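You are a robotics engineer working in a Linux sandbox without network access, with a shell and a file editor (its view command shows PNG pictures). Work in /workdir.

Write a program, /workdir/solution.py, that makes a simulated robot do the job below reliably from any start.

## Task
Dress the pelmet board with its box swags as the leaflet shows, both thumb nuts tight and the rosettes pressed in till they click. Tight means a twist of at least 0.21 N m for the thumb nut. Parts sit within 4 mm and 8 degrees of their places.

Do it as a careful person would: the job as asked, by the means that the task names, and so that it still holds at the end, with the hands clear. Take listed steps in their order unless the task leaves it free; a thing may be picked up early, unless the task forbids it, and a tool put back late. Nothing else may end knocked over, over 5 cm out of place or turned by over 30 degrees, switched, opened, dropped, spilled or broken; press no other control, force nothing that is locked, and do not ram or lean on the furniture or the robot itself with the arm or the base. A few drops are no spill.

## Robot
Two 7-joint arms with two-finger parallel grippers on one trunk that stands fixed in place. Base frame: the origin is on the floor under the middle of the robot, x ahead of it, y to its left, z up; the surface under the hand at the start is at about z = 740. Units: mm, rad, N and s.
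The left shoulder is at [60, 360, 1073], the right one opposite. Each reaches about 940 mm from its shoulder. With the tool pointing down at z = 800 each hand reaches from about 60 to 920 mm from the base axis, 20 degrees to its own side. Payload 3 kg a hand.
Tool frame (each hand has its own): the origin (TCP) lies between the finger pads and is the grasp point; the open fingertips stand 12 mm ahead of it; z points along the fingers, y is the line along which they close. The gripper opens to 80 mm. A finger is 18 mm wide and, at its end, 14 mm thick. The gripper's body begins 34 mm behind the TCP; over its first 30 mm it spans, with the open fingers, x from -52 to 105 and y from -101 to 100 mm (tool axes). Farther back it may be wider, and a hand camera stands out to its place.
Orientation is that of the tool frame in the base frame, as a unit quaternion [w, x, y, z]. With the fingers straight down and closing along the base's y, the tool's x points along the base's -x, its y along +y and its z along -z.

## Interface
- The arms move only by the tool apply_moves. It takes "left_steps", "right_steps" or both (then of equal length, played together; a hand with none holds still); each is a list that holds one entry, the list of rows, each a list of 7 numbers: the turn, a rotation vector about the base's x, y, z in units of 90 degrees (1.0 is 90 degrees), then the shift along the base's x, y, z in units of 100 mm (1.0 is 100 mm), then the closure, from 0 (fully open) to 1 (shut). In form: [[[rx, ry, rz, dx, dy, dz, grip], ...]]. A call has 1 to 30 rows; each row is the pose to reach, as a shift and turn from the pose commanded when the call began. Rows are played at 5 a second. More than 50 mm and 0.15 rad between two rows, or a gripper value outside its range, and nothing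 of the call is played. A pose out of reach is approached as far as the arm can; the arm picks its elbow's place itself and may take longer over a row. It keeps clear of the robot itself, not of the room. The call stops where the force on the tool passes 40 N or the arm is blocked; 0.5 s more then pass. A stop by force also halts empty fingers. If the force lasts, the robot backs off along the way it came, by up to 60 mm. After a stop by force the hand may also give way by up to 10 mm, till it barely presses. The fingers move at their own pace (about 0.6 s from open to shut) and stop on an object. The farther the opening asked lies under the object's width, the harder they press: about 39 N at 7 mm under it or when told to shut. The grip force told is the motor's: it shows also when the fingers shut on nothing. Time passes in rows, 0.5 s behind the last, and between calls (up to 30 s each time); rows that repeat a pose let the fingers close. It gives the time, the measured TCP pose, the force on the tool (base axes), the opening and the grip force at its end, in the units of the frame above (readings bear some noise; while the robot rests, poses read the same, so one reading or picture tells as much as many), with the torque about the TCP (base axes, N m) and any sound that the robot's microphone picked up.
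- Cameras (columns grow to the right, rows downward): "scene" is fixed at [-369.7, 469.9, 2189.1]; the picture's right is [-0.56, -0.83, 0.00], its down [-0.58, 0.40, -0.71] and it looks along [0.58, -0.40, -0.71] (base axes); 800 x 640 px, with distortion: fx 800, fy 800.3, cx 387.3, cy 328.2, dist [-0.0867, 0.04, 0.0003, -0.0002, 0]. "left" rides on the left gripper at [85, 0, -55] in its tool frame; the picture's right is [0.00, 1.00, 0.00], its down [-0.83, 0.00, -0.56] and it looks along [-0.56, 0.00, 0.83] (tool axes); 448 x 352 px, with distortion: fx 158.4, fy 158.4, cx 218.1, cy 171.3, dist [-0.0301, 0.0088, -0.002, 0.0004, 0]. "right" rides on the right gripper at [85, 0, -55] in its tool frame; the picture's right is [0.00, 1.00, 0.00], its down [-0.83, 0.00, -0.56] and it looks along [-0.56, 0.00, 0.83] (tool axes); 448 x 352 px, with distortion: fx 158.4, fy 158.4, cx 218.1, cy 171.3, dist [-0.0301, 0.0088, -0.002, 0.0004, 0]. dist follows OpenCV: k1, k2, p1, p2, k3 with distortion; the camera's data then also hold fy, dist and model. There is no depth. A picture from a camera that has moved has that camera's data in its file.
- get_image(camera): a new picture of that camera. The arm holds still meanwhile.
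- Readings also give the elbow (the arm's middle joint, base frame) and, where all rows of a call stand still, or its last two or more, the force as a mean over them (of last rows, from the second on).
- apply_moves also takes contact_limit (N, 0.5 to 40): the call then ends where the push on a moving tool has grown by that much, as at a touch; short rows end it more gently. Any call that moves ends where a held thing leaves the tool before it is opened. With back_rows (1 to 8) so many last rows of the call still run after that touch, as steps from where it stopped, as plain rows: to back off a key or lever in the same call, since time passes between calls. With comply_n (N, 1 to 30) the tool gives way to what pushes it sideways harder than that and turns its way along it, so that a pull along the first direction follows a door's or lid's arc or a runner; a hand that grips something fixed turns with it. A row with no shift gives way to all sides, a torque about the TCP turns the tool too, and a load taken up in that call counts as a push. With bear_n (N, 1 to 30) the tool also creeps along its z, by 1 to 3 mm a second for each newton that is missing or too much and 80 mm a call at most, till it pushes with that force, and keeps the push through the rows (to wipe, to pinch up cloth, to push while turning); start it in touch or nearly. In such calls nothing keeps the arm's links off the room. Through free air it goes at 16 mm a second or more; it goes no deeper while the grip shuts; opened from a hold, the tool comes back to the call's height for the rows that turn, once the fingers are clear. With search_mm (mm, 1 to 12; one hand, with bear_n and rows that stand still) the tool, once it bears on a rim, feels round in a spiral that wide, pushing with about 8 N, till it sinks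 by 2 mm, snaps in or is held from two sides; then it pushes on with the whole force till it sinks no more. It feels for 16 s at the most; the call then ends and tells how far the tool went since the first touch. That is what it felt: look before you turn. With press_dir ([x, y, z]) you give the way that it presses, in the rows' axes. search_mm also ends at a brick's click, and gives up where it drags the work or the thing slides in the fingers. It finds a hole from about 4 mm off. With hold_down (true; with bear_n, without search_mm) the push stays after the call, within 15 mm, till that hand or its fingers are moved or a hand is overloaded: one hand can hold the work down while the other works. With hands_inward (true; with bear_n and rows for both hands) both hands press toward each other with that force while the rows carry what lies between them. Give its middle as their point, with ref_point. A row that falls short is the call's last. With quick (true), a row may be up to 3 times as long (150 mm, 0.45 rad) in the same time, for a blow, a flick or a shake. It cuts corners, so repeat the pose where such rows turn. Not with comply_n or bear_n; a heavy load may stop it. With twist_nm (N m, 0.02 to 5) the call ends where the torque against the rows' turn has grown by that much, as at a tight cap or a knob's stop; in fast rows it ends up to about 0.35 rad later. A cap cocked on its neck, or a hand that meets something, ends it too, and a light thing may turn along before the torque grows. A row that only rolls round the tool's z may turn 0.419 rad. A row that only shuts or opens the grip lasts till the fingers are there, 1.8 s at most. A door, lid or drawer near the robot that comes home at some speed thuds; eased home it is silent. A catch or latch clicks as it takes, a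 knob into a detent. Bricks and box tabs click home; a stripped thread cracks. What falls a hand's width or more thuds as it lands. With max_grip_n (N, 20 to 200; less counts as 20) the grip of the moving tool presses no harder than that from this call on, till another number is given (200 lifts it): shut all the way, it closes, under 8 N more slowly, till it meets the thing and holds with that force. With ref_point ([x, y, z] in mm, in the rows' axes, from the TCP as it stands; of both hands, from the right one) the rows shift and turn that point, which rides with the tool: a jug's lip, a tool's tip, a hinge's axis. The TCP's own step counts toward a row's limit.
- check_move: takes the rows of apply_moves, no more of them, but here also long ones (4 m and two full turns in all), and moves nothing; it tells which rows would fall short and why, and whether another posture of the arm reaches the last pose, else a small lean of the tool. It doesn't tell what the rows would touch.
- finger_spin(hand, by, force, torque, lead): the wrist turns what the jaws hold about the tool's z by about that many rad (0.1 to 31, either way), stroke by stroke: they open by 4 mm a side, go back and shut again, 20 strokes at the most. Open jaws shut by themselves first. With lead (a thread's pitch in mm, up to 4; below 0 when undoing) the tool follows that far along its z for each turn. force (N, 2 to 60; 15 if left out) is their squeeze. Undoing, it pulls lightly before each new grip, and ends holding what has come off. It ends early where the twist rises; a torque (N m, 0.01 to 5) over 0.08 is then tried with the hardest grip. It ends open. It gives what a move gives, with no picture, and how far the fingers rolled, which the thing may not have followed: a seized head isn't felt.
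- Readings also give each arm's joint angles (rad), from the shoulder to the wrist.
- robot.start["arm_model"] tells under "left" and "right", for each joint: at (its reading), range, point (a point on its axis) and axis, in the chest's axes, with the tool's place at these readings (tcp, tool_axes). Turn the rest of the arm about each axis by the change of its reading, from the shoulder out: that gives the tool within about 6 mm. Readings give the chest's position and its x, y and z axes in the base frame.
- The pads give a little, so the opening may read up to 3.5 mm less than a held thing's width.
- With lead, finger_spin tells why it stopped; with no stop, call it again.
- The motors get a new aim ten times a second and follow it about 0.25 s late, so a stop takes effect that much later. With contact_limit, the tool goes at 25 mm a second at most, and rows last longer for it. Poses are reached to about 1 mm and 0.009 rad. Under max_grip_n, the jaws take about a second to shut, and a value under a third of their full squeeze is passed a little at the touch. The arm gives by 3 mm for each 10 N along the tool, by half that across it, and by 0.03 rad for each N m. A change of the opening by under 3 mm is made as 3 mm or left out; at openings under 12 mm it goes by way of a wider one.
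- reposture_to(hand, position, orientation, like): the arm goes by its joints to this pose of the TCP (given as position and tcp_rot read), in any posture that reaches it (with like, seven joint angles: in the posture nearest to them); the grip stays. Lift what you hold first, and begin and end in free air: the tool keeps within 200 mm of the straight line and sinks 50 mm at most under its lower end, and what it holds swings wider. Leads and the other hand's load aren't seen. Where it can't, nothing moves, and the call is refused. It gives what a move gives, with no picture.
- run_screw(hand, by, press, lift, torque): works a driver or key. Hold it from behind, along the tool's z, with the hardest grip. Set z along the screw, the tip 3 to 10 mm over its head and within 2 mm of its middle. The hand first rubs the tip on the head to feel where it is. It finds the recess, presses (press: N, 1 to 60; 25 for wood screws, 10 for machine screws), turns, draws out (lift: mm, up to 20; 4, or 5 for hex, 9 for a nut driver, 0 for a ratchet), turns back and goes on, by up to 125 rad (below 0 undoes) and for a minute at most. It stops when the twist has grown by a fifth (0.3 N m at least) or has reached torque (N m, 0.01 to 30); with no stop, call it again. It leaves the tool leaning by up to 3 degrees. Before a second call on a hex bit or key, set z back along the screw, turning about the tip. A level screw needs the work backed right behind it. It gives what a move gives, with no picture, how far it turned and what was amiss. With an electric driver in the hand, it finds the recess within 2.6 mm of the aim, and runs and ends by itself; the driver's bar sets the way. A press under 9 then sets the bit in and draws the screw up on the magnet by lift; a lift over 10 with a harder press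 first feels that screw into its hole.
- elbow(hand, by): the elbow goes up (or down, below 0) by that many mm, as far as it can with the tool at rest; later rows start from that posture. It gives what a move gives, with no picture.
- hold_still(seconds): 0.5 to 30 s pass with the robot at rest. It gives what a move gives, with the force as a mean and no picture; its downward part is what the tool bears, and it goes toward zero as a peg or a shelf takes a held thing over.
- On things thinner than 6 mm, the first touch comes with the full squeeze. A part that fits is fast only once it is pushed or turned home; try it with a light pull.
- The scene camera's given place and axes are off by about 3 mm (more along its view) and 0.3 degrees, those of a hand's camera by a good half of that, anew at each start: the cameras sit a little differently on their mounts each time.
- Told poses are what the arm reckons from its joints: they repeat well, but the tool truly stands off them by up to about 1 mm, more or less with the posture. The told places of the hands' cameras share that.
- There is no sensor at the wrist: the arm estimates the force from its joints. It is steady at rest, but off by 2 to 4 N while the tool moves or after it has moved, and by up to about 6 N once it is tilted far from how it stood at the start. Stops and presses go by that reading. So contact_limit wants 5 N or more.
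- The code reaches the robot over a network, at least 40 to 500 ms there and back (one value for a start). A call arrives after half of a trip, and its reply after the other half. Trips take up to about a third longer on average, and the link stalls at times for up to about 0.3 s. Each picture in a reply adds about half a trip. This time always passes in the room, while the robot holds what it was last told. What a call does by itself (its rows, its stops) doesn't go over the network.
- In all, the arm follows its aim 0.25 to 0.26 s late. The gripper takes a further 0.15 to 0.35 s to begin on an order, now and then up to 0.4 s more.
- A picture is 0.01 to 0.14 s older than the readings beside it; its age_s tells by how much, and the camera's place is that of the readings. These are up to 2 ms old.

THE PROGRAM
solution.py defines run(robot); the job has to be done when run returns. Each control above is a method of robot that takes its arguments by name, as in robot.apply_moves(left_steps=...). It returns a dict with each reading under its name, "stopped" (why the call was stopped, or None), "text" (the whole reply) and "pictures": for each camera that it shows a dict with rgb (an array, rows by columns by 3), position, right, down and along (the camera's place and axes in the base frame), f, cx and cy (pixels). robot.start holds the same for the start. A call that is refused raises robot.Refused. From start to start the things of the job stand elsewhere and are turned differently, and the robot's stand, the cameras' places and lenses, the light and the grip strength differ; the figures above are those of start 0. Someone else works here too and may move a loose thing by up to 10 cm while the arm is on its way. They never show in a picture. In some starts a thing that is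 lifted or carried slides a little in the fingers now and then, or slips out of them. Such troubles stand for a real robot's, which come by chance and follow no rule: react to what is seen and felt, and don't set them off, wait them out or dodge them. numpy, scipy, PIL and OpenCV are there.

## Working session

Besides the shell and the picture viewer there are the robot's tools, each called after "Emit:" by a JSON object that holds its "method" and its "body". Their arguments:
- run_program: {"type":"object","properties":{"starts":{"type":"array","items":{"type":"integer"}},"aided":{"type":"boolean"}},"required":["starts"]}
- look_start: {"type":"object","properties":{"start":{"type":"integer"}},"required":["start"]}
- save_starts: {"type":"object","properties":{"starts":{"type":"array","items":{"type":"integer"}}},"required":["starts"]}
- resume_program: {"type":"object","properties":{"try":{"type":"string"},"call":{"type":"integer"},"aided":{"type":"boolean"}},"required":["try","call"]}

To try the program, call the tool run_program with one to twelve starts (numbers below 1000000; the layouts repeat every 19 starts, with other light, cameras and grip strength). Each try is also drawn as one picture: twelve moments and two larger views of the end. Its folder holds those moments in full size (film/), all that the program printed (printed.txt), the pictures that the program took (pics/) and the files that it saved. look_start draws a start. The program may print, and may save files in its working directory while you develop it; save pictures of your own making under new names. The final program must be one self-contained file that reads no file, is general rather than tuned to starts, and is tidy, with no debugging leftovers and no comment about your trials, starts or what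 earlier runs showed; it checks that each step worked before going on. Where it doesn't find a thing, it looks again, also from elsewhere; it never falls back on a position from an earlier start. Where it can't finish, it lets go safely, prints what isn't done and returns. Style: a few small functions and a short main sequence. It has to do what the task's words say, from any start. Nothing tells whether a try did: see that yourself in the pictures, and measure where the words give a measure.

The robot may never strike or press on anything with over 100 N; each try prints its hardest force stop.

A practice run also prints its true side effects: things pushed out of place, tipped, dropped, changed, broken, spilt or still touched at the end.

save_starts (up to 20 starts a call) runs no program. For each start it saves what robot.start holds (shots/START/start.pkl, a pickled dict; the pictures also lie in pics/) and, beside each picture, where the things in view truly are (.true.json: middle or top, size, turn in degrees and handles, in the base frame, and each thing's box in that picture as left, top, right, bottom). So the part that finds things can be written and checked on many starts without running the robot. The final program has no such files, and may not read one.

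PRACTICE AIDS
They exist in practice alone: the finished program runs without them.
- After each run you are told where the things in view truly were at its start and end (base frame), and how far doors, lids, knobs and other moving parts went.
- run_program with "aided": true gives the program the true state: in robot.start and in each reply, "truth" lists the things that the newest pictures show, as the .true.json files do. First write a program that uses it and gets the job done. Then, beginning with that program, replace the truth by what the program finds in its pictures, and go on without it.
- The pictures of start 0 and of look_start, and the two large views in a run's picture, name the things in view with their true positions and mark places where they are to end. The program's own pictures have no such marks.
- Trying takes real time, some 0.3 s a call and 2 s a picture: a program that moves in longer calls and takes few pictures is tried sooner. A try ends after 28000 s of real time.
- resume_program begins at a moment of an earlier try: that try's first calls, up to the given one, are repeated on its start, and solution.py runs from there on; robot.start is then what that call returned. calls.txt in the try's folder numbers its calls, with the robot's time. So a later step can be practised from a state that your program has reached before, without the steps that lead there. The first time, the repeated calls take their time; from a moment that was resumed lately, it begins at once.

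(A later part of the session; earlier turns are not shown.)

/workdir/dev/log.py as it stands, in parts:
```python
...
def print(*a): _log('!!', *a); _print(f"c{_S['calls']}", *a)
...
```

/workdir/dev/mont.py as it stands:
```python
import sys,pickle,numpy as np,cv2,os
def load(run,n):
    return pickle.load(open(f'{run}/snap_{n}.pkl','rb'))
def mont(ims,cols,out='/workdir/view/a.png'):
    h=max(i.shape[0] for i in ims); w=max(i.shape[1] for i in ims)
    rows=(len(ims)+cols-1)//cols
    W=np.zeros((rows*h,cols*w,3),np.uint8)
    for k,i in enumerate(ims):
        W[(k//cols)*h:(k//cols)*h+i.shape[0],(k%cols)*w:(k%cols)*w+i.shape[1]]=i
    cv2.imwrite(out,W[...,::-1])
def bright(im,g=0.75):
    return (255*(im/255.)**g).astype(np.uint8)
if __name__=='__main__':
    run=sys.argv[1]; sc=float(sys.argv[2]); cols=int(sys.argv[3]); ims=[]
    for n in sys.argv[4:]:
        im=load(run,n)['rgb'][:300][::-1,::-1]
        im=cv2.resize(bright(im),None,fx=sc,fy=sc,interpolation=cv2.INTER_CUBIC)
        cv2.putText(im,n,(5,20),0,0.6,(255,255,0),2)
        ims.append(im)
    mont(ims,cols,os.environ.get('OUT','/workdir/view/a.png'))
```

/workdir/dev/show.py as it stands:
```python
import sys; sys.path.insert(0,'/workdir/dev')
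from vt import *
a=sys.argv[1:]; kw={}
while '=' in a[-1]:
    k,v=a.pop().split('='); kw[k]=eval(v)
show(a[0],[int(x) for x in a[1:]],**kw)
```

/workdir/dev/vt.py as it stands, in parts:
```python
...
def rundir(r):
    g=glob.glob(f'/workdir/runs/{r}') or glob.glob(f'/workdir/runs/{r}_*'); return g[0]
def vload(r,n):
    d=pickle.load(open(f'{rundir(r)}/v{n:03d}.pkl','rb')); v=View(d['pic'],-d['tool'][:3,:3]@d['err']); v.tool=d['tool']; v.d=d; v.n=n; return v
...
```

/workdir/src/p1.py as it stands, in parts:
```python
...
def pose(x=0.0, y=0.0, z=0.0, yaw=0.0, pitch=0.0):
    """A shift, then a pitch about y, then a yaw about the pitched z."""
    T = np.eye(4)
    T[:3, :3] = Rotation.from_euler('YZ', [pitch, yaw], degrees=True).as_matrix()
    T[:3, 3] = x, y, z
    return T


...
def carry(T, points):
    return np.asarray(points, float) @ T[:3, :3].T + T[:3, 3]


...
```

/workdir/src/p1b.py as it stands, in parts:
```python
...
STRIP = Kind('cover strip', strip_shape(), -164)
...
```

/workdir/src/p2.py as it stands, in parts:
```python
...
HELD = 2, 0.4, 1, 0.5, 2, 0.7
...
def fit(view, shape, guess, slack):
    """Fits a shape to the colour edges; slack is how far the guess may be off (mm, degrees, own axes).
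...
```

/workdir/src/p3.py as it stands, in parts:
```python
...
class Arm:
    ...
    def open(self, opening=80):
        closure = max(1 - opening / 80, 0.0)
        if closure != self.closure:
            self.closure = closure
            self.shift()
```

```bash
cd /workdir && sed -n 1,24p runs/037_start12/log.txt | cut -c1-220; echo ...; sed -n 91,150p runs/037_start12/log.txt | cut -c1-220
```

```text
== survey [] call 0
  c0 v1 search [ 688.2 -147.1   -3.6] [1.] | [ 690.4 -110.6   -3.5] [0.9] | [ 686.6 -175.    -3.6] [0.9]
      TRUTH pelmet leaflet [1066. -151.  973.  -92.    0.] tool [ 718.1  -149.06 1054.1 ]
  c3 v3 search [ 736.8 -152.2   -0.2] [1. 1. 1. 1. 1. 1. 1. 1. 1. 1.] | [737.1 -88.   -0.2] [1.  0.  1.  1.  0.3 1.  0.1 0.  0.  0. ] | [737.2 -50.9  -0.1] [0.  1.  1.  0.9 0.1 0.1 0.  1.  0.  0.2]
  c6 v4 survey at [-0.15  0.5  -0.28  0.01  0.   -0.1 ] moved [-0.15  0.5  -0.28  0.01  0.   -0.1 ] [1.   1.   1.   1.   1.   1.   0.92 0.   0.8  0.  ]
   board [ 736.7  -151.68  924.17   -0.01    0.     -0.28] eye [array([ 2.46, -2.35, -2.05]), array([-3.28, -0.17,  2.66])]
== free_strip [] call 6
  c10 v5 search [-47.    7.9  -3.4] [1.  0.8 0.9 0.3 0.4] | [-44.8  45.2  -3.4] [0.9 0.  0.1 0.1 0. ] | [-43.7  66.3  -3.4] [0.8 0.1 0.  0.  0. ]
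  c13 v6 search [-182.3  136.5   -0. ] [1. 1.] | [-186.1 -114.     0. ] [1. 1.] | [ -88.2 -148.9    0. ] [0.4 0.4]
  c16 v7 home_in at [-182.18  137.   -170.81    0.      0.      0.08] moved [0.14 0.49 0.13 0.   0.   0.12] [1. 1.]
  c18 t26 r open/apply_ [-182.56  136.61 -123.66    0.12    0.23   -0.06] F [-2.1, 0.3, -0.7] o 45.0   
  c20 t30 r open/apply_ [-182.26  136.82 -168.16   -0.34   -0.34    0.05] F [-1.2, 0.3, -0.9] o 27.3   
  c25 t39 r sink/apply_ [-195.24  132.55 -168.26    0.12   -0.23   -0.07] F [-2.6, -1.5, 1.5] o 27.3  row 20 (right hand): touch 
  c26 t41 r open/apply_ [-195.14  132.55 -168.36    0.12    0.23   -0.06] F [-2.6, -1.6, 1.3] o 38.4   
  c28 t44 r open/apply_ [-194.65  133.15 -138.66    0.12    0.23   -0.06] F [-3.1, -0.8, -1.3] o 80.0   
      TRUTH thumb nut [ 541.  -17.  747. -114.    0.] tool [ 606.38 -150.39 1033.39]
  c32 v9 search [-186. -114.    0.] [1. 1.] | [-196.4  132.2    0. ] [1. 1.] | [-84.9 157.2  -0. ] [0.3 0.5]
  c35 v10 home_in at [ -45.96    8.04 -163.48    0.01    0.     -3.4 ] moved [ 1.02  0.18  1.05  0.02 -0.   -0.03] [0.99 0.55 0.9  0.4  0.7 ]
      TRUTH cover strip [ 597. -140.  756.  -91.    0.] tool [ 607.   -151.29 1034.16]
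  c45 v11 search [-127.3    8.5   -0.7] [1.  1.  1.  0.4 0.4] | [-126.9   47.    -0.7] [0.8 0.  0.4 0.1 0. ] | [-127.8  -28.9   -0.7] [0.8 0.  0.  0.  0.1]
  c48 v12 search [-195.8  132.5    0. ] [1. 1.] | [-186. -114.    0.] [1. 1.] | [-161.5 -115.4    0. ] [0.2 0.4]
== hang ['swag', 114] call 48
  c51 v13 search [-142.6  385.4    0. ] [0.9 1.  1. ] | [-137.1  267.7   -0.7] [0.6 0.3 0. ] | [-142.8  361.6    2.2] [0.6 0.  0.3]
  c54 v14 home_in at [-141.55  384.59  -43.34   -0.      0.      0.04] moved [ 1.09 -0.81  1.07 -0.    0.    0.04] [0.89 0.95 1.  ]
...
== lay_strip [] call 183
  c184 t292 r open/apply_ [ -13.81 -202.5    58.5    -0.12    0.12   89.87] F [-0.4, -0.5, -1.8] o 80.0   
  c188 v38 search [-127.2    8.9   -0.7] [1.  0.8 0.9 0.4 0.4] | [-126.7   46.6   -0.7] [0.8 0.  0.  0.1 0. ] | [-127.7  -28.9   -0.7] [0.8 0.  0.  0.  0.1]
  c191 v39 search [-196.   132.4    0. ] [1. 1.] | [-186.1 -114.     0. ] [0.9 1. ] | [-173.8 -130.8   -0. ] [0.3 0.2]
  c194 v40 home_in at [-127.46    9.62 -163.69   -0.      0.     -0.79] moved [-0.31  0.76  0.87 -0.   -0.   -0.09] [1.   0.05 1.   0.   0.  ]
  c195 t308 r open/apply_ [-153.45  -50.35 -121.78   -0.12    0.25   89.63] F [-3.5, 0.1, 0.2] o 68.0   
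  c197 t312 r open/apply_ [-140.95  -49.79 -159.48    0.26   -0.01   89.06] F [-1.2, -1.0, -2.2] o 51.6   
      TRUTH cover strip [ 730. -150.  984.  -90.    0.] tool [ 729.56 -210.94  992.75]
  c203 v41 measure at  moved [-0.02  0.16 -1.27 -0.    0.41 -0.07] [0.97 0.   0.9  0.   0.  ]
  c216 t336 r sink/apply_ [ 15.2  -59.95  44.42   0.51  -0.13  89.87] F [-0.4, -0.5, -0.7] o 51.6   
      TRUTH cover strip [ 751. -151.  961.  -90.    0.] tool [ 750.84 -211.95  968.44]
  c217 v42 measure at  moved [-0.03  0.03 -0.28  0.01 -0.14 -0.03] [0.9  0.   0.85 0.   0.  ]
  c218 t340 r sink/apply_ [ 15.09 -59.05  27.62   0.64  -0.13  89.95] F [-1.5, -0.9, -1.5] o 51.7  row 21 (right hand): the force on the tool passed its limit at 40 N (the readings are from after the stop) 
      TRUTH cover strip [ 751. -150.  946.  -90.    1.] tool [ 750.79 -210.94  951.16]
  c219 v43 measure at  moved [ 0.61  0.21 -1.56 -0.1  -0.03  0.71] [0.43 0.   0.3  0.   0.  ]
  c219 v43 measure at  moved [ 0.09  0.1  -0.01 -0.04 -0.58  0.32] [0.14 0.   0.5  0.   0.  ]
  c219 v43 measure at  moved [-0.24 -0.14  0.22  0.05  0.15  0.17] [0.21 0.   0.25 0.   0.  ]
  c219 v43 measure at  moved [ 0.22  0.23 -1.79 -0.09 -0.    0.64] [0.6  0.   0.05 0.   0.  ]
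  c219 v43 measure at  moved [ 2.53 -0.39 -2.55  0.11  1.28  0.23] [0.83 0.   0.15 0.   0.  ]
  c219 v43 measure at  moved [-0.71 -0.02 -0.03  0.02 -0.52 -0.05] [0.16 0.   0.3  0.   0.  ]
  c219 v43 measure at  moved [-0.02 -0.13 -0.63  0.07 -0.26  0.29] [0.28 0.35 0.2  0.   0.  ]
  c219 v43 measure at  moved [-0.08  0.02 -0.11 -0.01  1.55  0.27] [0.21 0.   0.15 0.   0.  ]
  c224 t353 r sink/apply_ [-140.96  -49.49 -163.38    0.64   -0.64   89.39] F [-1.7, -0.6, 0.2] o 51.7   
  c225 t354 r open/apply_ [-141.16  -49.19 -164.38    0.26   -0.26   89.31] F [-1.8, 0.1, -0.1] o 60.8   
!! the cover strip is no longer as it was gripped; 3 more tries
  c227 t357 r open/apply_ [-141.86  -49.39 -134.48    0.26   -0.26   89.31] F [0.1, 0.6, -3.1] o 79.7   
      TRUTH cover strip [ 591. -140.  754.  -90.   20.] tool [ 607.16 -150.73 1034.75]
  c231 v44 search [-134.6    9.3    0.1] [0.9 1.  1.  0.2 0.2] | [-134.5  -19.9    0.1] [0.8 0.2 0.  0.1 0.1] | [-134.6   62.5    0.1] [0.8 0.2 0.  0.1 0. ]
  c234 v45 search [-186.2 -114.1    0. ] [1. 1.] | [-196.1  132.2    0. ] [1. 1.] | [-80.6 135.8  -0. ] [0.2 0.4]
  c237 v46 home_in at [-132.83   12.06 -165.46    0.     -0.     -0.03] moved [ 1.74  2.75 -1.44  0.    0.   -0.12] [1.   0.   0.25 0.   0.  ]
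  c238 t374 r open/apply_ [-159.05  -50.38 -120.78    0.13   -0.39   90.12] F [-1.3, -1.5, 0.3] o 67.7   
  c240 t378 r open/apply_ [-145.86  -48.31 -162.08   -0.25    0.12   89.63] F [-1.8, -0.8, -1.2] o 52.0   
      TRUTH cover strip [ 730. -152.  985.  -90.   20.] tool [ 729.64 -212.38  992.03]
  c246 v47 measure at  moved [-1.19  0.04 -0.53  0.03  0.26  0.52] [0.27 0.   0.7  0.   0.  ]
  c246 v47 measure at  moved [ 0.31 -0.27 -0.87  0.14 -3.21  1.07] [0.59 0.   0.35 0.   0.  ]
  c246 v47 measure at  moved [-2.31  0.07  0.08 -0.   -0.18  0.03] [0.18 0.   0.3  0.   0.  ]
  c246 v47 measure at  moved [ 0.62 -0.44 -0.68  0.19  1.2   0.29] [0.66 0.   0.45 0.   0.  ]
  c246 v47 measure at  moved [ 1.04 -0.34 -0.73  0.15  1.18  0.23] [0.56 0.   0.15 0.   0.  ]
  c246 v47 measure at  moved [-1.03 -0.43  0.99  0.17 -0.51 -0.22] [0.53 0.   0.25 0.   0.  ]
  c246 v47 measure at  moved [-0.84 -0.03 -0.25  0.06  0.16 -0.01] [0.24 0.15 0.3  0.   0.  ]
  c246 v47 measure at  moved [-0.68  0.05  0.14 -0.01 -0.18  0.03] [0.12 0.   0.2  0.   0.  ]
  c251 t397 r sink/apply_ [-146.26  -48.91 -161.78   -0.12    0.12   89.63] F [-2.3, -1.7, -0.2] o 52.0  row 20 (right hand): touch 
  c252 t399 r open/apply_ [-146.16  -48.91 -161.78   -0.12    0.12   89.63] F [-2.3, -2.0, -0.3] o 61.0   
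!! the cover strip is no longer as it was gripped; 2 more tries
  c254 t402 r open/apply_ [-146.26  -48.82 -132.28   -0.12    0.12   89.63] F [-1.8, -0.7, -1.6] o 80.0   
  c258 v48 search [-134.5   10.7   -0. ] [0.9 0.8 0.6 0.1 0.4] | [-134.4   37.2    0. ] [0.8 0.6 0.1 0.  0.1] | [-134.5   62.6    0. ] [0.8 0.2 0.  0.  0. ]
  c261 v49 search [-186.8 -113.8    0. ] [1. 1.] | [-196.2  132.5    0. ] [1. 1.] | [-79.1 152.5   0. ] [0.4 0. ]
  c264 v50 home_in at [-133.23   11.89 -165.37    0.     -0.     -0.2 ] moved [ 1.25  1.23 -1.57  0.    0.   -0.19] [1.   0.25 0.4  0.   0.  ]
  c265 t418 r open/apply_ [-159.86  -49.18 -120.38    0.13   -0.13   89.63] F [-1.8, -0.3, -1.4] o 68.0   
  c267 t422 r open/apply_ [-146.26  -48.31 -161.98   -0.25    0.38   90.12] F [-1.9, 0.2, -1.1] o 52.1   
  c273 v51 measure at  moved [ 0.04 -0.05 -0.97  0.05  0.95  0.79] [0.5 0.  0.3 0.  0. ]
  c273 v51 measure at  moved [ 0.42 -0.11  0.36  0.04 -1.45  0.09] [0.26 0.   0.15 0.   0.  ]
  c273 v51 measure at  moved [-1.86  0.11  0.12 -0.01 -0.16  0.15] [0.18 0.   0.35 0.   0.  ]
  c273 v51 measure at  moved [ 0.31 -0.24 -0.49  0.1  -0.56 -0.02] [0.6  0.   0.35 0.   0.  ]
  c273 v51 measure at  moved [ 0.97 -0.23 -0.59  0.1  -0.55  0.  ] [0.5 0.  0.1 0.  0. ]
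  c273 v51 measure at  moved [-3.07 -0.39  1.14  0.17 -0.99  0.35] [0.53 0.   0.4  0.   0.  ]
  c273 v51 measure at  moved [-0.89  0.18 -0.71 -0.07 -0.23 -0.05] [0.29 0.4  0.15 0.   0.  ]
  c273 v51 measure at  moved [ 0.32 -0.03  0.07 -0.    0.44 -0.25] [0.12 0.   0.2  0.   0.  ]
  c278 t442 r sink/apply_ [-146.16  -48.51 -161.68    0.13    0.12   89.63] F [-2.5, -0.9, -0.5] o 52.1  row 20 (right hand): touch 
  c279 t443 r open/apply_ [-146.26  -48.51 -161.68   -0.25   -0.26   89.63] F [-2.5, -0.9, -0.6] o 61.0   
```

```bash
cd /workdir && python3 dev/show.py 037_start12 41 42 43 47 crop=False && grep -n "40 N" runs/03[3-7]*/log.txt | cut -c1-200 | head
```

```text
runs/037_start12/log.txt:103:  c218 t340 r sink/apply_ [ 15.09 -59.05  27.62   0.64  -0.13  89.95] F [-1.5, -0.9, -1.5] o 51.7  row 21 (right hand): the force on the tool passed its limit at 40 N (the
```

View /workdir/view/a.png

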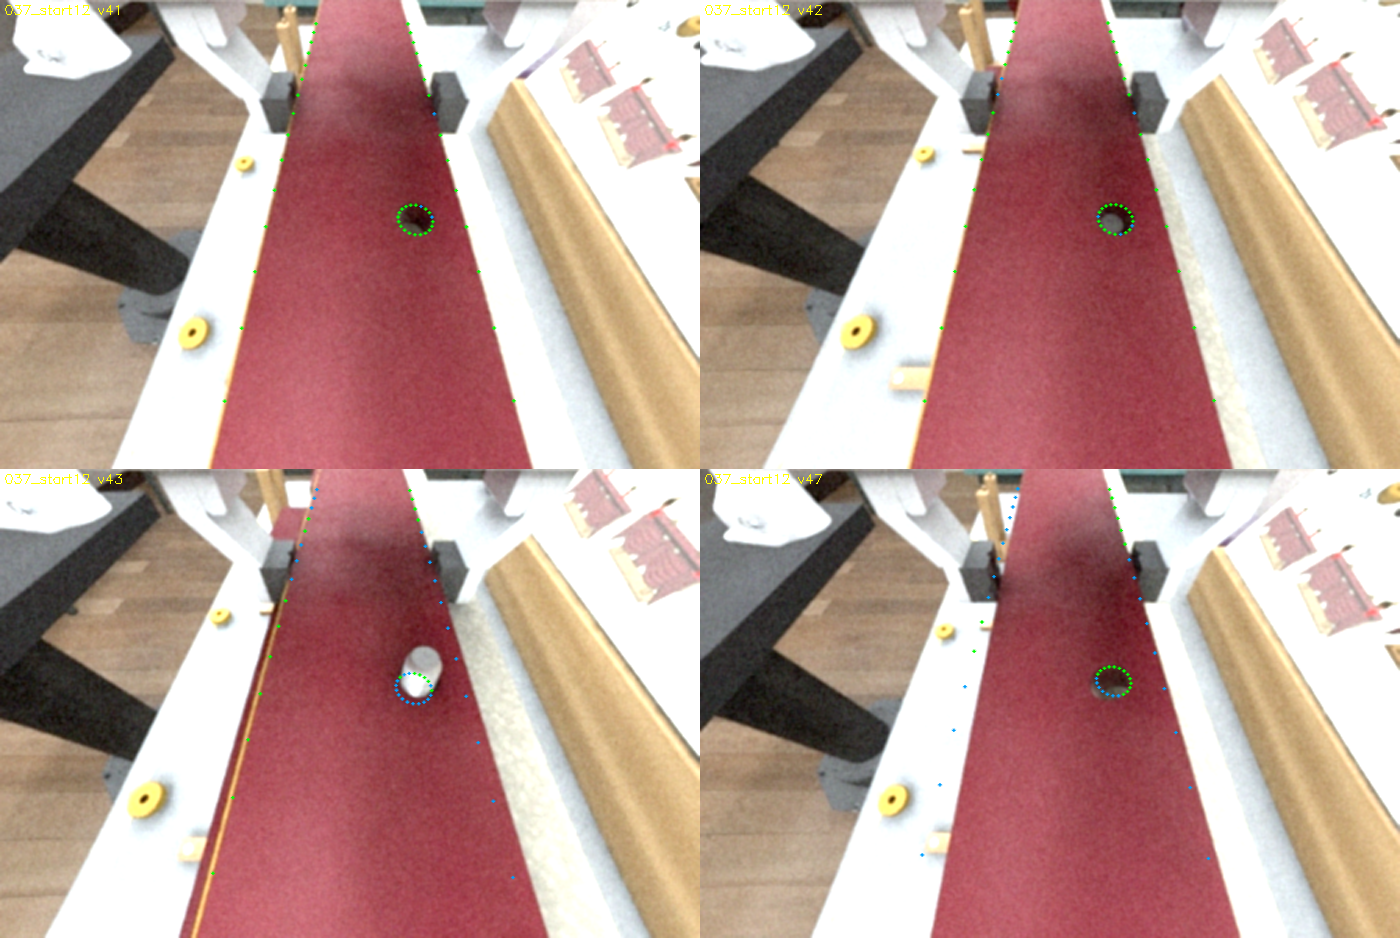

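```bash
cd /workdir && awk '/== lay_strip/,/== set_nut/' runs/037_start11/log.txt | cut -c1-170 | head -70
```

```text
== lay_strip [] call 189
  c190 t304 r open/apply_ [ -14.47 -202.28   58.18   -0.13   -0.13   89.73] F [-0.2, -1.3, -2.7] o 80.1   
  c193 v41 search [-125.9   -0.2   -0. ] [1.  0.9 1.  0.3 0.4] | [-126.   -37.6   -0. ] [0.8 0.  0.  0.  0.2] | [-126.    37.3   -0. ] [0.8 0.  0.  0.1 0. ]
  c195 v42 search [-194.6  119.6   -0. ] [1. 1.] | [-194.4 -130.1   -0. ] [0.9 1. ] | [-79.8 135.8  -0. ] [0.1 0.4]
  c198 v43 home_in at [-125.51    1.04 -163.84   -0.01    0.     -0.07] moved [ 0.37  1.27  1.04 -0.01  0.   -0.06] [1.   0.45 0.35 0.   0.  ]
  c199 t317 r open/apply_ [-150.49  -59.82 -121.62    0.25   -0.13   90.05] F [1.1, 0.9, -0.4] o 68.0   
  c201 t321 r open/apply_ [-138.29  -59.24 -160.42   -0.13    0.38   90.05] F [0.1, -0.7, 1.1] o 51.5   
      TRUTH cover strip [ 732. -148.  984.  -90.    1.] tool [ 732.33 -209.43  993.05]
  c207 v44 measure at  moved [-0.54  0.   -0.21  0.02 -0.06  0.06] [0.97 0.   0.8  0.   0.  ]
  c214 t338 r sink/apply_ [ 14.21 -59.94  51.78  -0.38  -0.13  89.89] F [0.3, 1.4, 0.9] o 51.5  row 9 (right hand): touch 
      TRUTH cover strip [ 752. -148.  968.  -90.    0.] tool [ 752.53 -209.26  977.44]
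  c215 v45 measure at  moved [-0.8   0.05 -0.33  0.04  0.01 -0.01] [1.   0.   0.95 0.   0.  ]
  c218 v46 measure at  moved [-0.78  0.04 -0.24  0.05  0.06  0.05] [0.97 0.   0.9  0.   0.  ]
  c231 t356 r sink/apply_ [ 14.61 -59.74  51.88  -0.25  -0.13  90.29] F [3.0, -1.9, -1.5] o 51.7  row 9 (right hand): touch 
  c232 v47 measure at  moved [-0.96  0.06 -0.28  0.07  0.05 -0.01] [1. 0. 1. 0. 0.]
  c235 v48 measure at  moved [-0.75  0.04 -0.2   0.03  0.1   0.06] [1.  0.  0.9 0.  0. ]
  c248 t374 r sink/apply_ [ 14.3  -61.14  50.38   0.25  -0.13  90.29] F [0.9, 2.1, -1.8] o 51.5  row 10 (right hand): touch 
      TRUTH cover strip [ 751. -149.  967.  -90.    0.] tool [ 752.55 -210.59  975.72]
  c249 v49 measure at  moved [-0.91  0.03 -0.28  0.03  0.17 -0.03] [1. 0. 1. 0. 0.]
      TRUTH cover strip [ 731. -149.  983.  -90.    0.] tool [ 731.81 -210.29  992.55]
  c252 v50 measure at  moved [-0.68  0.03 -0.2   0.06  0.23  0.14] [1.   0.   0.95 0.   0.  ]
  c265 t392 r sink/apply_ [ 14.2  -61.14  50.88   0.25  -0.13  90.29] F [0.4, -0.7, 0.2] o 51.5  row 9 (right hand): touch 
  c266 v51 measure at  moved [-0.75  0.06 -0.29 -0.04  0.23  0.09] [1.   0.   0.95 0.   0.  ]
  c273 t406 r sink/apply_ [-138.09  -58.64 -160.62    0.25   -0.13   89.97] F [1.0, 1.5, 0.7] o 51.7  row 20 (right hand): touch 
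  c274 t408 r open/apply_ [-138.09  -58.54 -160.62    0.25   -0.13   89.97] F [0.6, 1.9, -1.1] o 61.5   
!! the cover strip does not go on; 3 more tries
  c276 t410 r open/apply_ [-138.49  -59.14 -130.62    0.25   -0.13   89.97] F [-0.2, -0.6, -0.4] o 79.6   
  c279 v52 search [-125.4    0.8    0. ] [1.  1.  1.  0.2 0.4] | [-125.4  -39.5    0. ] [0.8 0.2 0.  0.  0. ] | [-125.4   37.7    0. ] [0.8 0.  0.  0.1 0. ]
  c281 v53 search [-194.2 -130.1   -0. ] [0.9 1. ] | [-193.9  119.4   -0. ] [0.9 1. ] | [-80.3 135.8  -0. ] [0.1 0.4]
  c284 v54 home_in at [-124.6     2.91 -163.79   -0.01    0.     -0.03] moved [ 0.8   2.06  0.82 -0.01  0.   -0.05] [1.  0.5 1.  0.  0. ]
  c285 t424 r open/apply_ [-150.29  -59.12 -121.42    0.13   -0.25   89.97] F [0.6, 0.6, -0.6] o 67.7   
  c287 t429 r open/apply_ [-137.79  -57.04 -159.72   -0.25    0.26   89.89] F [1.4, -0.8, 1.8] o 51.7   
  c293 v55 measure at  moved [ 0.7  -0.01 -0.38 -0.02  0.05 -0.06] [0.97 0.   0.9  0.   0.  ]
  c300 t446 r sink/apply_ [ 14.21 -59.54  45.38  -0.13   0.    90.05] F [0.6, 1.4, -0.9] o 51.5   
      TRUTH cover strip [ 752. -150.  961.  -90.    0.] tool [ 752.39 -208.98  970.76]
  c301 v56 measure at  moved [ 0.69  0.04 -0.59  0.01 -0.   -0.15] [0.94 0.   1.   0.   0.  ]
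  c302 t452 r sink/apply_ [ 14.41 -59.74  27.38  -0.13   0.    89.89] F [-0.2, 0.8, 1.7] o 51.7  row 23 (right hand): touch 
      TRUTH cover strip [ 752. -150.  943.  -90.    0.] tool [ 752.57 -209.3   952.55]
  c303 v57 measure at  moved [ 0.02 -0.13 -0.01  0.12  0.29 -0.09] [0.97 0.   0.6  0.   0.  ]
  c304 t453 r open/apply_ [ 14.41 -59.74  27.28  -0.13   0.    89.89] F [0.1, 0.7, 1.2] o 61.5   
  c306 v58 check_placed at [27.69  0.53 23.3   0.33 -0.09  0.08] moved [ 0.39  0.53  1.    0.33 -0.09  0.08] [0.78 0.65 0.6  0.   0.  ]
== set_nut [-1] call 306
```

```bash
cd /workdir && for r in runs/036_start* runs/037_start*; do echo $r $(awk '/== lay_strip/,/== set_nut/' $r/log.txt | grep home_in | head -1 | cut -c1-80); awk '/== lay_strip/,/== set_nut/' $r/log.txt | grep -E "sink" | head -3 | cut -c1-150; done
```

```text
runs/036_start3 c195 v43 home_in at [-124.79 24.03 -164.22 -0.01 0. 0.08] moved [
  c217 t366 r sink/apply_ [ 14.4  -60.08  44.94  -0.01   0.01  89.81] F [-1.6, -2.1, -2.8] o 51.7   
  c219 t372 r sink/apply_ [ 14.4  -60.48  26.34   0.11  -0.11  89.81] F [-2.0, 0.7, 5.5] o 51.7   
  c244 t412 r sink/apply_ [  26.58 -108.83   47.45    0.1    -0.34    0.1 ] F [-2.5, 1.1, 0.3] o 27.3  row 13 (right hand): touch 
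runs/036_start4 c209 v43 home_in at [-125.18 9.44 -163.27 -0. 0. -0.67] moved [
  c231 t374 r sink/apply_ [ 14.19 -59.45  45.84   3.54  -3.54  89.93] F [0.3, -0.2, -0.6] o 51.7   
  c233 t380 r sink/apply_ [ 14.29 -59.56  28.94   3.54  -3.54  89.93] F [-0.1, -0.1, 1.8] o 51.7  row 23 (right hand): touch 
  c259 t418 r sink/apply_ [  27.24 -110.13   47.96    0.08   -0.      0.06] F [1.1, -0.3, 6.9] o 27.3   
runs/036_start5 c212 v43 home_in at [-126.65 -7.41 -163.87 -0. 0. 0.21] moved [
  c228 t414 r sink/apply_ [ 14.46 -59.81  45.53   0.23   0.15  90.46] F [0.9, -0.2, -3.4] o 51.7   
  c230 t421 r sink/apply_ [ 14.26 -59.42  27.23   0.1    0.03  90.46] F [-1.7, 0.5, -0.3] o 51.7  row 24 (right hand): touch 
  c254 t461 r sink/apply_ [  27.62 -109.54   48.06    0.08   -0.11    0.07] F [-3.6, -0.9, 7.9] o 28.4   
runs/036_start6 c192 v44 home_in at [-127.06 -0.53 -163.94 -0.01 0. 0.14] moved [
  c214 t367 r sink/apply_ [ 14.97 -58.96  45.     0.38  -0.38  90.71] F [-2.1, 0.2, -0.2] o 51.8   
  c216 t373 r sink/apply_ [ 14.27 -59.27  27.     0.38  -0.25  90.54] F [-2.1, 0.0, 6.0] o 51.8   
  c243 t416 r sink/apply_ [  27.52 -110.05   47.5    -0.12   -0.23    0.4 ] F [-2.9, 1.0, 8.1] o 27.3   
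runs/036_start7 c213 v43 home_in at [-127.1 15.47 -163.11 -0.01 0. 0.68] moved [
  c235 t396 r sink/apply_ [ 14.08 -61.34  44.74   0.55  -0.42  89.78] F [0.8, 0.2, -0.3] o 51.7   
  c237 t402 r sink/apply_ [ 13.98 -61.23  27.24   0.42  -0.29  89.86] F [0.5, 2.0, 1.6] o 51.7  row 23 (right hand): touch 
  c263 t442 r sink/apply_ [  27.63 -110.76   53.3    -0.29    0.34    0.06] F [1.1, -0.1, 0.5] o 27.4  row 12 (right hand): touch 
runs/036_start8 c221 v46 home_in at [-127.3 -19.86 -163.8 -0. 0. -1.13] moved [-
  c234 t402 r sink/apply_ [ 14.36 -61.27  44.07   0.16  -0.42  90.29] F [0.6, 0.0, -1.2] o 51.7   
  c236 t407 r sink/apply_ [ 14.36 -61.16  26.77   0.16  -0.16  90.29] F [-0.6, 0.4, 6.9] o 51.7   
  c262 t448 r sink/apply_ [  27.33 -109.58   48.83   -0.07    0.11    0.08] F [-2.8, 1.6, 8.1] o 27.4   
runs/037_start10 c206 v43 home_in at [-124.38 7.42 -163.21 -0.01 -0. -0.05] moved [
  c221 t408 r sink/apply_ [ 14.54 -60.65  43.4    0.    -0.13  90.1 ] F [0.9, -1.2, -2.1] o 51.6   
  c223 t414 r sink/apply_ [ 14.44 -60.35  26.8   -0.13  -0.    90.1 ] F [-2.2, -1.0, 6.8] o 51.6   
runs/037_start11 c198 v43 home_in at [-125.51 1.04 -163.84 -0.01 0. -0.07] moved [
  c214 t338 r sink/apply_ [ 14.21 -59.94  51.78  -0.38  -0.13  89.89] F [0.3, 1.4, 0.9] o 51.5  row 9 (right hand): touch 
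  c231 t356 r sink/apply_ [ 14.61 -59.74  51.88  -0.25  -0.13  90.29] F [3.0, -1.9, -1.5] o 51.7  row 9 (right hand): touch 
  c248 t374 r sink/apply_ [ 14.3  -61.14  50.38   0.25  -0.13  90.29] F [0.9, 2.1, -1.8] o 51.5  row 10 (right hand): touch 
runs/037_start12 c194 v40 home_in at [-127.46 9.62 -163.69 -0. 0. -0.79] moved [-
  c216 t336 r sink/apply_ [ 15.2  -59.95  44.42   0.51  -0.13  89.87] F [-0.4, -0.5, -0.7] o 51.6   
  c218 t340 r sink/apply_ [ 15.09 -59.05  27.62   0.64  -0.13  89.95] F [-1.5, -0.9, -1.5] o 51.7  row 21 (right hand): the force on the tool passed i
  c224 t353 r sink/apply_ [-140.96  -49.49 -163.38    0.64   -0.64   89.39] F [-1.7, -0.6, 0.2] o 51.7   
runs/037_start13 c203 v43 home_in at [-126.29 18.42 -163.29 -0. -0. 0.27] moved [
  c225 t403 r sink/apply_ [ 14.19 -59.85  44.13  -0.23  -0.28  90.26] F [2.0, 1.5, -1.8] o 51.8   
  c227 t409 r sink/apply_ [ 14.89 -59.54  27.33   0.02  -0.15  90.26] F [0.3, -0.3, 6.5] o 51.8   
runs/037_start14 c209 v43 home_in at [-125.3 12.97 -163.08 -0.01 0. -0.18] moved [
  c231 t350 r sink/apply_ [ 14.36 -60.83  44.49   0.54  -0.54  89.92] F [-2.8, -1.2, 2.4] o 51.7   
  c233 t355 r sink/apply_ [ 14.36 -60.32  27.19   0.92  -0.92  90.  ] F [-1.8, 0.3, 6.6] o 51.7   
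runs/037_start15
runs/037_start16 c232 v46 home_in at [-127.58 -19.26 -163.56 -0. 0. 0.46] moved [-
  c254 t445 r sink/apply_ [ 14.49 -60.9   45.1    0.26   0.25  90.12] F [-1.0, -0.2, -0.9] o 51.5   
  c256 t451 r sink/apply_ [ 14.79 -60.7   26.9    0.13  -0.01  90.04] F [0.4, -0.8, 5.6] o 51.5   
runs/037_start9 c204 v43 home_in at [-125.6 2.47 -163.23 -0.01 0. -0.17] moved [
  c220 t365 r sink/apply_ [ 14.47 -60.94  45.28   0.02  -0.02  89.74] F [0.1, -1.2, -0.8] o 51.7   
  c222 t371 r sink/apply_ [ 14.57 -60.93  27.18   0.15  -0.28  89.74] F [-1.1, -0.6, 5.5] o 51.7   
```

```bash
cd /workdir && cat dev/bias.py; cat > dev/b2.py <<'E'
import sys; sys.path.insert(0,'/workdir/dev')
from vt import *
import re,os
# strip: true y (base) minus tool y vs. what the program reckons with/without the in-hand measure
for r in sorted(glob.glob('/workdir/runs/03[3-7]_start*')):
    r=os.path.basename(r)
    if not os.path.exists(f'{rundir(r)}/held.pkl'): continue
    H=[h for h in pickle.load(open(f'{rundir(r)}/held.pkl','rb')) if h[1]=='cover strip']
    for n,k,arm,held,op in H:
        v=vload(r,n); t=[x for x in (v.d['truth'] or []) if x['name']=='cover strip']
        if not t: continue
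        shape=[o._replace(points=carry(held,o.points)) for o in STRIP.shape]
        f=fit(v,shape,v.tool,HELD)
        if f.shares[0]<0.8: continue
        c=np.array(t[0]['centre'],float); B=v.d['board']
        a=(v.tool@held@pose(-13,0,-6))[:3,3]; b=(f.pose@held@pose(-13,0,-6))[:3,3]
        berr=B[:2,3]-np.array([736.9,-150.3])
        print(r,n,'board err',berr,'grip-true',(a-c)[:2],'meas-true',(b-c)[:2],' rel y: grip %.2f meas %.2f'%((a-c)[1]-berr[1],(b-c)[1]-berr[1]),f.shares[[0,2]])
E
python3 dev/b2.py
```

```text
import sys; sys.path.insert(0,'/workdir/dev')
from vt import *
RUNS=sorted(glob.glob('/workdir/runs/036_*'))+sorted(glob.glob('/workdir/runs/04[0-9]_*'))*0
def cases(kindname):
    out=[]
    for d in RUNS:
        r=d.split('/')[-1]; F=fits_of(r); H=pickle.load(open(d+'/held.pkl','rb')); last=None; hv={h[0]:h for h in H}
        for n,who,sh,g,sl,p in F:
            if who=='home_in': last=(n,g,p)
            if who=='measure' and last and n in hv:
                if hv[n][1]==kindname: out.append((r,hv[n][2],vload(r,last[0]),last[1],last[2],vload(r,n),hv[n][3],hv[n][4]))
                last=None
    return out
def evaluate(C,shape,heldshape=None):
    R={}
    for r,hand,v0,g,p,v1,held,op in C:
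        f0=fit(v0,shape,p,LYING); tool=p@inv(held); h=held.copy(); h[::2,3]=(inv(tool)@f0.pose)[::2,3]
        s=heldshape(op) if heldshape else shape
        f1=fit(v1,[o._replace(points=carry(h,o.points)) for o in s],v1.tool,HELD); m=six(inv(v1.tool)@f1.pose)
        R.setdefault(hand,[]).append(np.r_[(inv(v0.d['board'])@f0.pose)[2,3],m[[0,2,4]],f0.shares.mean(),f1.shares.mean()])
    return ' | '.join(f'{k} {np.median(v,0)} sd {np.std(v,0)[:4]}' for k,v in R.items())
def plate(length,depth,pitch,th,r=4.3,back=11.2):
    return [Outline(box((back-depth,back),(-length/2,length/2),(0,-th)),'red',1)]+[Outline(ring(0,s*pitch/2,0,r),'lit red',-1) for s in SIDES]
if __name__=='__main__':
  for name,dims in (('swag',(104.4,34,64)),('tail',(64.4,50,36)),('bell',(58,48.4,36))):
    C=cases(name); print(name,len(C))
    for dl,dd,th in ((0,0,10.7),(0,0,11.5),(0,0,12),(-0.4,0,12),(0,0.4,11.5),(0.4,0.4,11.5)):
        print('  ',dl,dd,th,evaluate(C,plate(dims[0]+dl,dims[1]+dd,dims[2],th,back=11.2+dd/2)))
036_start3 44 board err [ 0.73 -0.76] grip-true [ 0.24 -2.01] meas-true [-0.11 -1.61]  rel y: grip -1.25 meas -0.85 [0.97 0.9 ]
036_start3 45 board err [ 0.73 -0.76] grip-true [-0.09 -2.32] meas-true [-0.14 -1.92]  rel y: grip -1.56 meas -1.16 [0.93 0.95]
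036_start3 46 board err [ 0.73 -0.76] grip-true [-0.23 -1.42] meas-true [0.1  0.37]  rel y: grip -0.67 meas 1.13 [0.94 0.45]
036_start4 44 board err [0.57 0.39] grip-true [0.52 0.47] meas-true [ 0.75 -0.47]  rel y: grip 0.09 meas -0.85 [0.97 0.8 ]
036_start4 45 board err [0.57 0.39] grip-true [ 0.32 -0.51] meas-true [ 0.32 -0.37]  rel y: grip -0.90 meas -0.75 [0.94 0.9 ]
036_start4 46 board err [0.57 0.39] grip-true [0.42 0.38] meas-true [0.69 1.26]  rel y: grip -0.01 meas 0.88 [0.94 0.45]
036_start5 44 board err [ 0.25 -0.89] grip-true [-0.63 -1.05] meas-true [-0.05 -1.07]  rel y: grip -0.16 meas -0.18 [0.97 0.9 ]
036_start5 45 board err [ 0.25 -0.89] grip-true [ 0.31 -0.54] meas-true [ 0.27 -0.35]  rel y: grip 0.35 meas 0.54 [0.97 0.9 ]
036_start5 46 board err [ 0.25 -0.89] grip-true [ 0.4  -1.58] meas-true [ 0.63 -0.23]  rel y: grip -0.69 meas 0.67 [0.93 0.65]
036_start6 45 board err [-0.31 -0.62] grip-true [-1.44 -0.39] meas-true [-1.14 -0.88]  rel y: grip 0.23 meas -0.26 [0.97 0.95]
036_start6 46 board err [-0.31 -0.62] grip-true [-1.03 -0.38] meas-true [-1.06 -0.34]  rel y: grip 0.24 meas 0.28 [0.93 1.  ]
036_start6 47 board err [-0.31 -0.62] grip-true [-1.18 -0.55] meas-true [-0.95  0.15]  rel y: grip 0.07 meas 0.77 [0.93 0.7 ]
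036_start7 44 board err [ 0.75 -1.11] grip-true [ 0.58 -2.58] meas-true [ 0.36 -1.49]  rel y: grip -1.47 meas -0.37 [0.97 0.85]
036_start7 45 board err [ 0.75 -1.11] grip-true [ 0.18 -1.53] meas-true [ 0.06 -1.35]  rel y: grip -0.42 meas -0.24 [1.  0.9]
036_start7 46 board err [ 0.75 -1.11] grip-true [ 0.24 -1.43] meas-true [0.45 0.54]  rel y: grip -0.32 meas 1.65 [0.97 0.45]
036_start8 47 board err [-0.09 -0.77] grip-true [-1.18 -1.14] meas-true [-0.85 -0.87]  rel y: grip -0.37 meas -0.10 [0.97 0.95]
036_start8 48 board err [-0.09 -0.77] grip-true [-0.38 -1.33] meas-true [-0.43 -0.8 ]  rel y: grip -0.56 meas -0.03 [0.97 1.  ]
036_start8 49 board err [-0.09 -0.77] grip-true [-0.28 -1.42] meas-true [-0.06  0.29]  rel y: grip -0.65 meas 1.05 [0.94 0.8 ]
037_start10 44 board err [0.94 0.59] grip-true [0.97 1.07] meas-true [0.98 0.72]  rel y: grip 0.47 meas 0.13 [0.97 0.9 ]
037_start10 45 board err [0.94 0.59] grip-true [0.43 1.34] meas-true [0.35 1.2 ]  rel y: grip 0.74 meas 0.60 [0.97 0.95]
037_start10 46 board err [0.94 0.59] grip-true [0.75 0.91] meas-true [1.12 1.18]  rel y: grip 0.31 meas 0.59 [0.94 0.35]
037_start11 44 board err [1.08 0.41] grip-true [ 0.32 -1.12] meas-true [ 0.38 -0.58]  rel y: grip -1.54 meas -0.99 [0.97 0.8 ]
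037_start11 45 board err [1.08 0.41] grip-true [ 0.62 -0.98] meas-true [ 0.55 -0.18]  rel y: grip -1.39 meas -0.59 [1.   0.95]
037_start11 46 board err [1.08 0.41] grip-true [ 0.91 -0.68] meas-true [0.93 0.09]  rel y: grip -1.09 meas -0.32 [0.97 0.9 ]
037_start11 47 board err [1.08 0.41] grip-true [ 0.64 -1.07] meas-true [ 0.58 -0.12]  rel y: grip -1.48 meas -0.53 [1. 1.]
037_start11 48 board err [1.08 0.41] grip-true [ 0.76 -0.63] meas-true [0.79 0.1 ]  rel y: grip -1.04 meas -0.31 [1.  0.9]
037_start11 49 board err [1.08 0.41] grip-true [ 1.27 -1.24] meas-true [ 1.2  -0.35]  rel y: grip -1.65 meas -0.76 [1. 1.]
037_start11 50 board err [1.08 0.41] grip-true [ 0.38 -0.99] meas-true [ 0.5  -0.35]  rel y: grip -1.40 meas -0.76 [1.   0.95]
037_start11 51 board err [1.08 0.41] grip-true [ 0.96 -1.14] meas-true [ 0.98 -0.42]  rel y: grip -1.55 meas -0.83 [1.   0.95]
037_start11 55 board err [1.08 0.41] grip-true [0.67 0.53] meas-true [ 0.61 -0.17]  rel y: grip 0.12 meas -0.59 [0.97 0.9 ]
037_start11 56 board err [1.08 0.41] grip-true [0.4  0.99] meas-true [0.21 0.3 ]  rel y: grip 0.58 meas -0.11 [0.94 1.  ]
037_start11 57 board err [1.08 0.41] grip-true [0.67 0.67] meas-true [0.74 0.6 ]  rel y: grip 0.26 meas 0.19 [0.97 0.6 ]
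037_start12 41 board err [-0.2  -1.38] grip-true [-0.23 -1.23] meas-true [-0.46 -1.29]  rel y: grip 0.14 meas 0.09 [0.97 0.9 ]
037_start12 42 board err [-0.2  -1.38] grip-true [ 0.06 -1.24] meas-true [ 0.   -1.19]  rel y: grip 0.14 meas 0.19 [0.9  0.85]
037_start13 44 board err [-0.15  1.41] grip-true [-0.22  1.69] meas-true [-0.09  1.13]  rel y: grip 0.28 meas -0.28 [0.97 0.8 ]
037_start13 45 board err [-0.15  1.41] grip-true [-0.13  1.32] meas-true [-0.23  1.02]  rel y: grip -0.09 meas -0.39 [0.97 0.95]
037_start13 46 board err [-0.15  1.41] grip-true [-0.71  1.61] meas-true [-0.43  1.84]  rel y: grip 0.20 meas 0.44 [0.94 0.5 ]
037_start14 44 board err [ 0.37 -0.04] grip-true [ 0.38 -0.54] meas-true [0.27 0.03]  rel y: grip -0.50 meas 0.07 [0.94 1.  ]
037_start14 45 board err [ 0.37 -0.04] grip-true [-0.09 -0.3 ] meas-true [-0.09 -0.53]  rel y: grip -0.26 meas -0.49 [0.91 0.9 ]
037_start14 46 board err [ 0.37 -0.04] grip-true [-0.28  0.  ] meas-true [0.04 1.13]  rel y: grip 0.04 meas 1.17 [0.94 0.5 ]
037_start16 47 board err [-0.14  0.31] grip-true [-1.26  0.9 ] meas-true [-0.96  0.3 ]  rel y: grip 0.59 meas -0.01 [1.   0.95]
037_start16 48 board err [-0.14  0.31] grip-true [-0.52  0.52] meas-true [-0.66  0.16]  rel y: grip 0.22 meas -0.15 [0.94 0.9 ]
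037_start16 49 board err [-0.14  0.31] grip-true [-0.25 -0.01] meas-true [-0.01  1.15]  rel y: grip -0.32 meas 0.84 [0.94 0.85]
037_start9 44 board err [-0.73 -0.22] grip-true [-0.27 -0.67] meas-true [-0.29 -1.06]  rel y: grip -0.45 meas -0.84 [0.97 0.9 ]
037_start9 45 board err [-0.73 -0.22] grip-true [-0.89 -0.14] meas-true [-0.81 -0.32]  rel y: grip 0.08 meas -0.10 [0.94 1.  ]
037_start9 46 board err [-0.73 -0.22] grip-true [-0.5  -0.37] meas-true [-0.22  1.71]  rel y: grip -0.14 meas 1.93 [0.97 0.5 ]
```

```bash
cd /workdir && grep -n -B8 -A22 "left the tool" runs/037_start10/log.txt | cut -c1-190 | head -60; grep -A3 "^ *27[4-7]" runs/037_start10/calls.txt | cut -c1-200 | head
```

```text
144-      TRUTH thumb nut [ 764. -260.  956.  -79.    0.] tool [ 764.93 -259.74 1010.23]
145-  c263 v54 check_placed at [  27.04 -110.     38.91    0.03    0.     -0.  ] moved [-0.26  0.    1.61  0.03  0.   -0.  ] [0.86 1.  ]
146-== set_nut [1] call 263
147-  c264 t674 r open/apply_ [  26.8  -110.61   85.2     0.12   -0.37   72.68] F [0.2, -0.8, -0.2] o 80.1   
148-  c267 v55 search [-196.3 -117.    -0. ] [0.8 1. ] | [-81.3 153.2   0. ] [0.5 0. ] | [-112.7  136.6    0. ] [0.1 0.4]
149-  c270 v56 home_in at [-195.02 -117.04 -170.67    0.      0.      0.1 ] moved [ 1.31 -0.07  0.2   0.    0.    0.11] [1. 1.]
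150-  c272 t687 r open/apply_ [-194.68 -117.59 -122.6     0.35   -0.11    0.06] F [-0.1, 0.1, -0.1] o 45.0   
151-  c274 t692 r open/apply_ [-195.38 -117.39 -168.9    -0.23   -0.11    0.06] F [-0.6, -1.3, 0.1] o 29.1   
152:  c277 t697 r move/apply_ [-195.68 -117.5    58.2    -0.11    0.11   -0.05] F [0.8, -0.7, 0.6] o 0.0 thud row 6 (right hand): the held thing left the tool 
153:!! stopped in row 6 (right hand): the held thing left the tool; 3 more tries
154-  c278 t699 r open/apply_ [-195.88 -117.2    58.7    -0.11    0.11   -0.05] F [0.1, -1.3, 0.5] o 80.1   
155-      TRUTH thumb nut [ 566. -186.  747.  127.    0.] tool [ 608.35 -149.4  1034.71]
156-  c281 v58 search [-172.6  -36.4    0. ] [1. 1.] | [ -79.  -137.3   -0. ] [0.2 0.4] | [-116.  -137.4   -0. ] [0.1 0.3]
157-  c284 v59 home_in at [-171.04  -36.31 -170.75    0.      0.      0.14] moved [1.52 0.1  0.18 0.   0.   0.13] [1. 1.]
158-  c286 t710 r open/apply_ [-171.03  -36.42 -123.39    0.      0.      0.18] F [0.1, 0.7, -0.1] o 45.0   
159-  c288 t715 r open/apply_ [-171.53  -36.42 -168.19    0.      0.11   -0.28] F [-0.6, -0.2, -0.4] o 29.1   
160-      TRUTH thumb nut [765. -40. 991. 128.   0.] tool [ 765.09  -39.67 1000.8 ]
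161-  c294 v61 measure at  moved [-0.43  0.04 -0.45 -0.01  0.2  -0.  ] [0.88 1.  ]
162-  c294 v61 see_strip at [27.47  0.36 23.41  0.01  0.    0.05] moved [0.17 0.36 1.11 0.01 0.   0.05] [0.99 0.62 0.   0.8  0.  ]
163-  c297 t731 r sink/apply_ [ 27.02 109.99  48.21  -0.34   0.11   0.06] F [-2.1, -2.6, 3.2] o 27.3   
164-  c298 t733 r open/apply_ [ 27.02 109.99  48.21  -0.34   0.11   0.06] F [-0.4, -0.1, -0.4] o 38.4   
165-      TRUTH thumb nut [764. -40. 964. 111.   0.] tool [ 765.65  -38.66 1015.03]
166-  c300 v62 check_placed at [ 27.24 109.99  44.74   0.02   0.02   0.06] moved [-0.13 -0.36 -0.99  0.01  0.02  0.01] [0.91 1.  ]
167-== tighten [1] call 300
168-  c301 t737 r open/apply_ [ 27.52 110.99  90.71  -0.34  -0.23   0.06] F [0.5, 0.1, -0.4] o 46.5   
169-  c305 v63 onstud at [ 27.99 110.23  43.44  -0.    -0.01  -0.  ] moved [ 0.69  0.23  6.14 -0.   -0.01 -0.  ] [0.77 1.  ]
170-  c305 v63 onstud at [ 27.24 110.25  44.49  -0.     0.02  -0.01] moved [-0.06  0.25 -0.11 -0.    0.02 -0.01] [0.82 1.  ]
171-  c307 t806 r attempt/finger [ 26.02 110.88  45.01  -0.25   0.5  -81.39] F [-0.1, -0.3, 0.3] o 42.3   17.104
172-  c309 t872 r attempt/finger [ 24.52 109.48  41.91   0.5    0.   -79.92] F [0.2, 0.2, -0.2] o 44.4   17.104
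173-  c311 t940 r attempt/finger [ 26.22 109.89  40.41   0.23   0.8  -12.57] F [0.1, -0.2, -0.8] o 44.4  the twist at the wrist rose to the torque asked for 12.793
174-      TRUTH thumb nut [764. -40. 956.  99.   0.] tool [ 764.25  -39.93 1010.44]
175-  c313 v64 check_placed at [ 27.08 109.88  36.92  -0.02   0.    -0.  ] moved [-0.22 -0.12 -0.38 -0.02  0.   -0.  ] [0.86 1.  ]
274 692.0 s apply_moves
275 693.8 s apply_moves
276 695.1 s apply_moves
277 697.0 s apply_moves
278 699.0 s apply_moves
279 700.4 s apply_moves
280 702.2 s apply_moves
```

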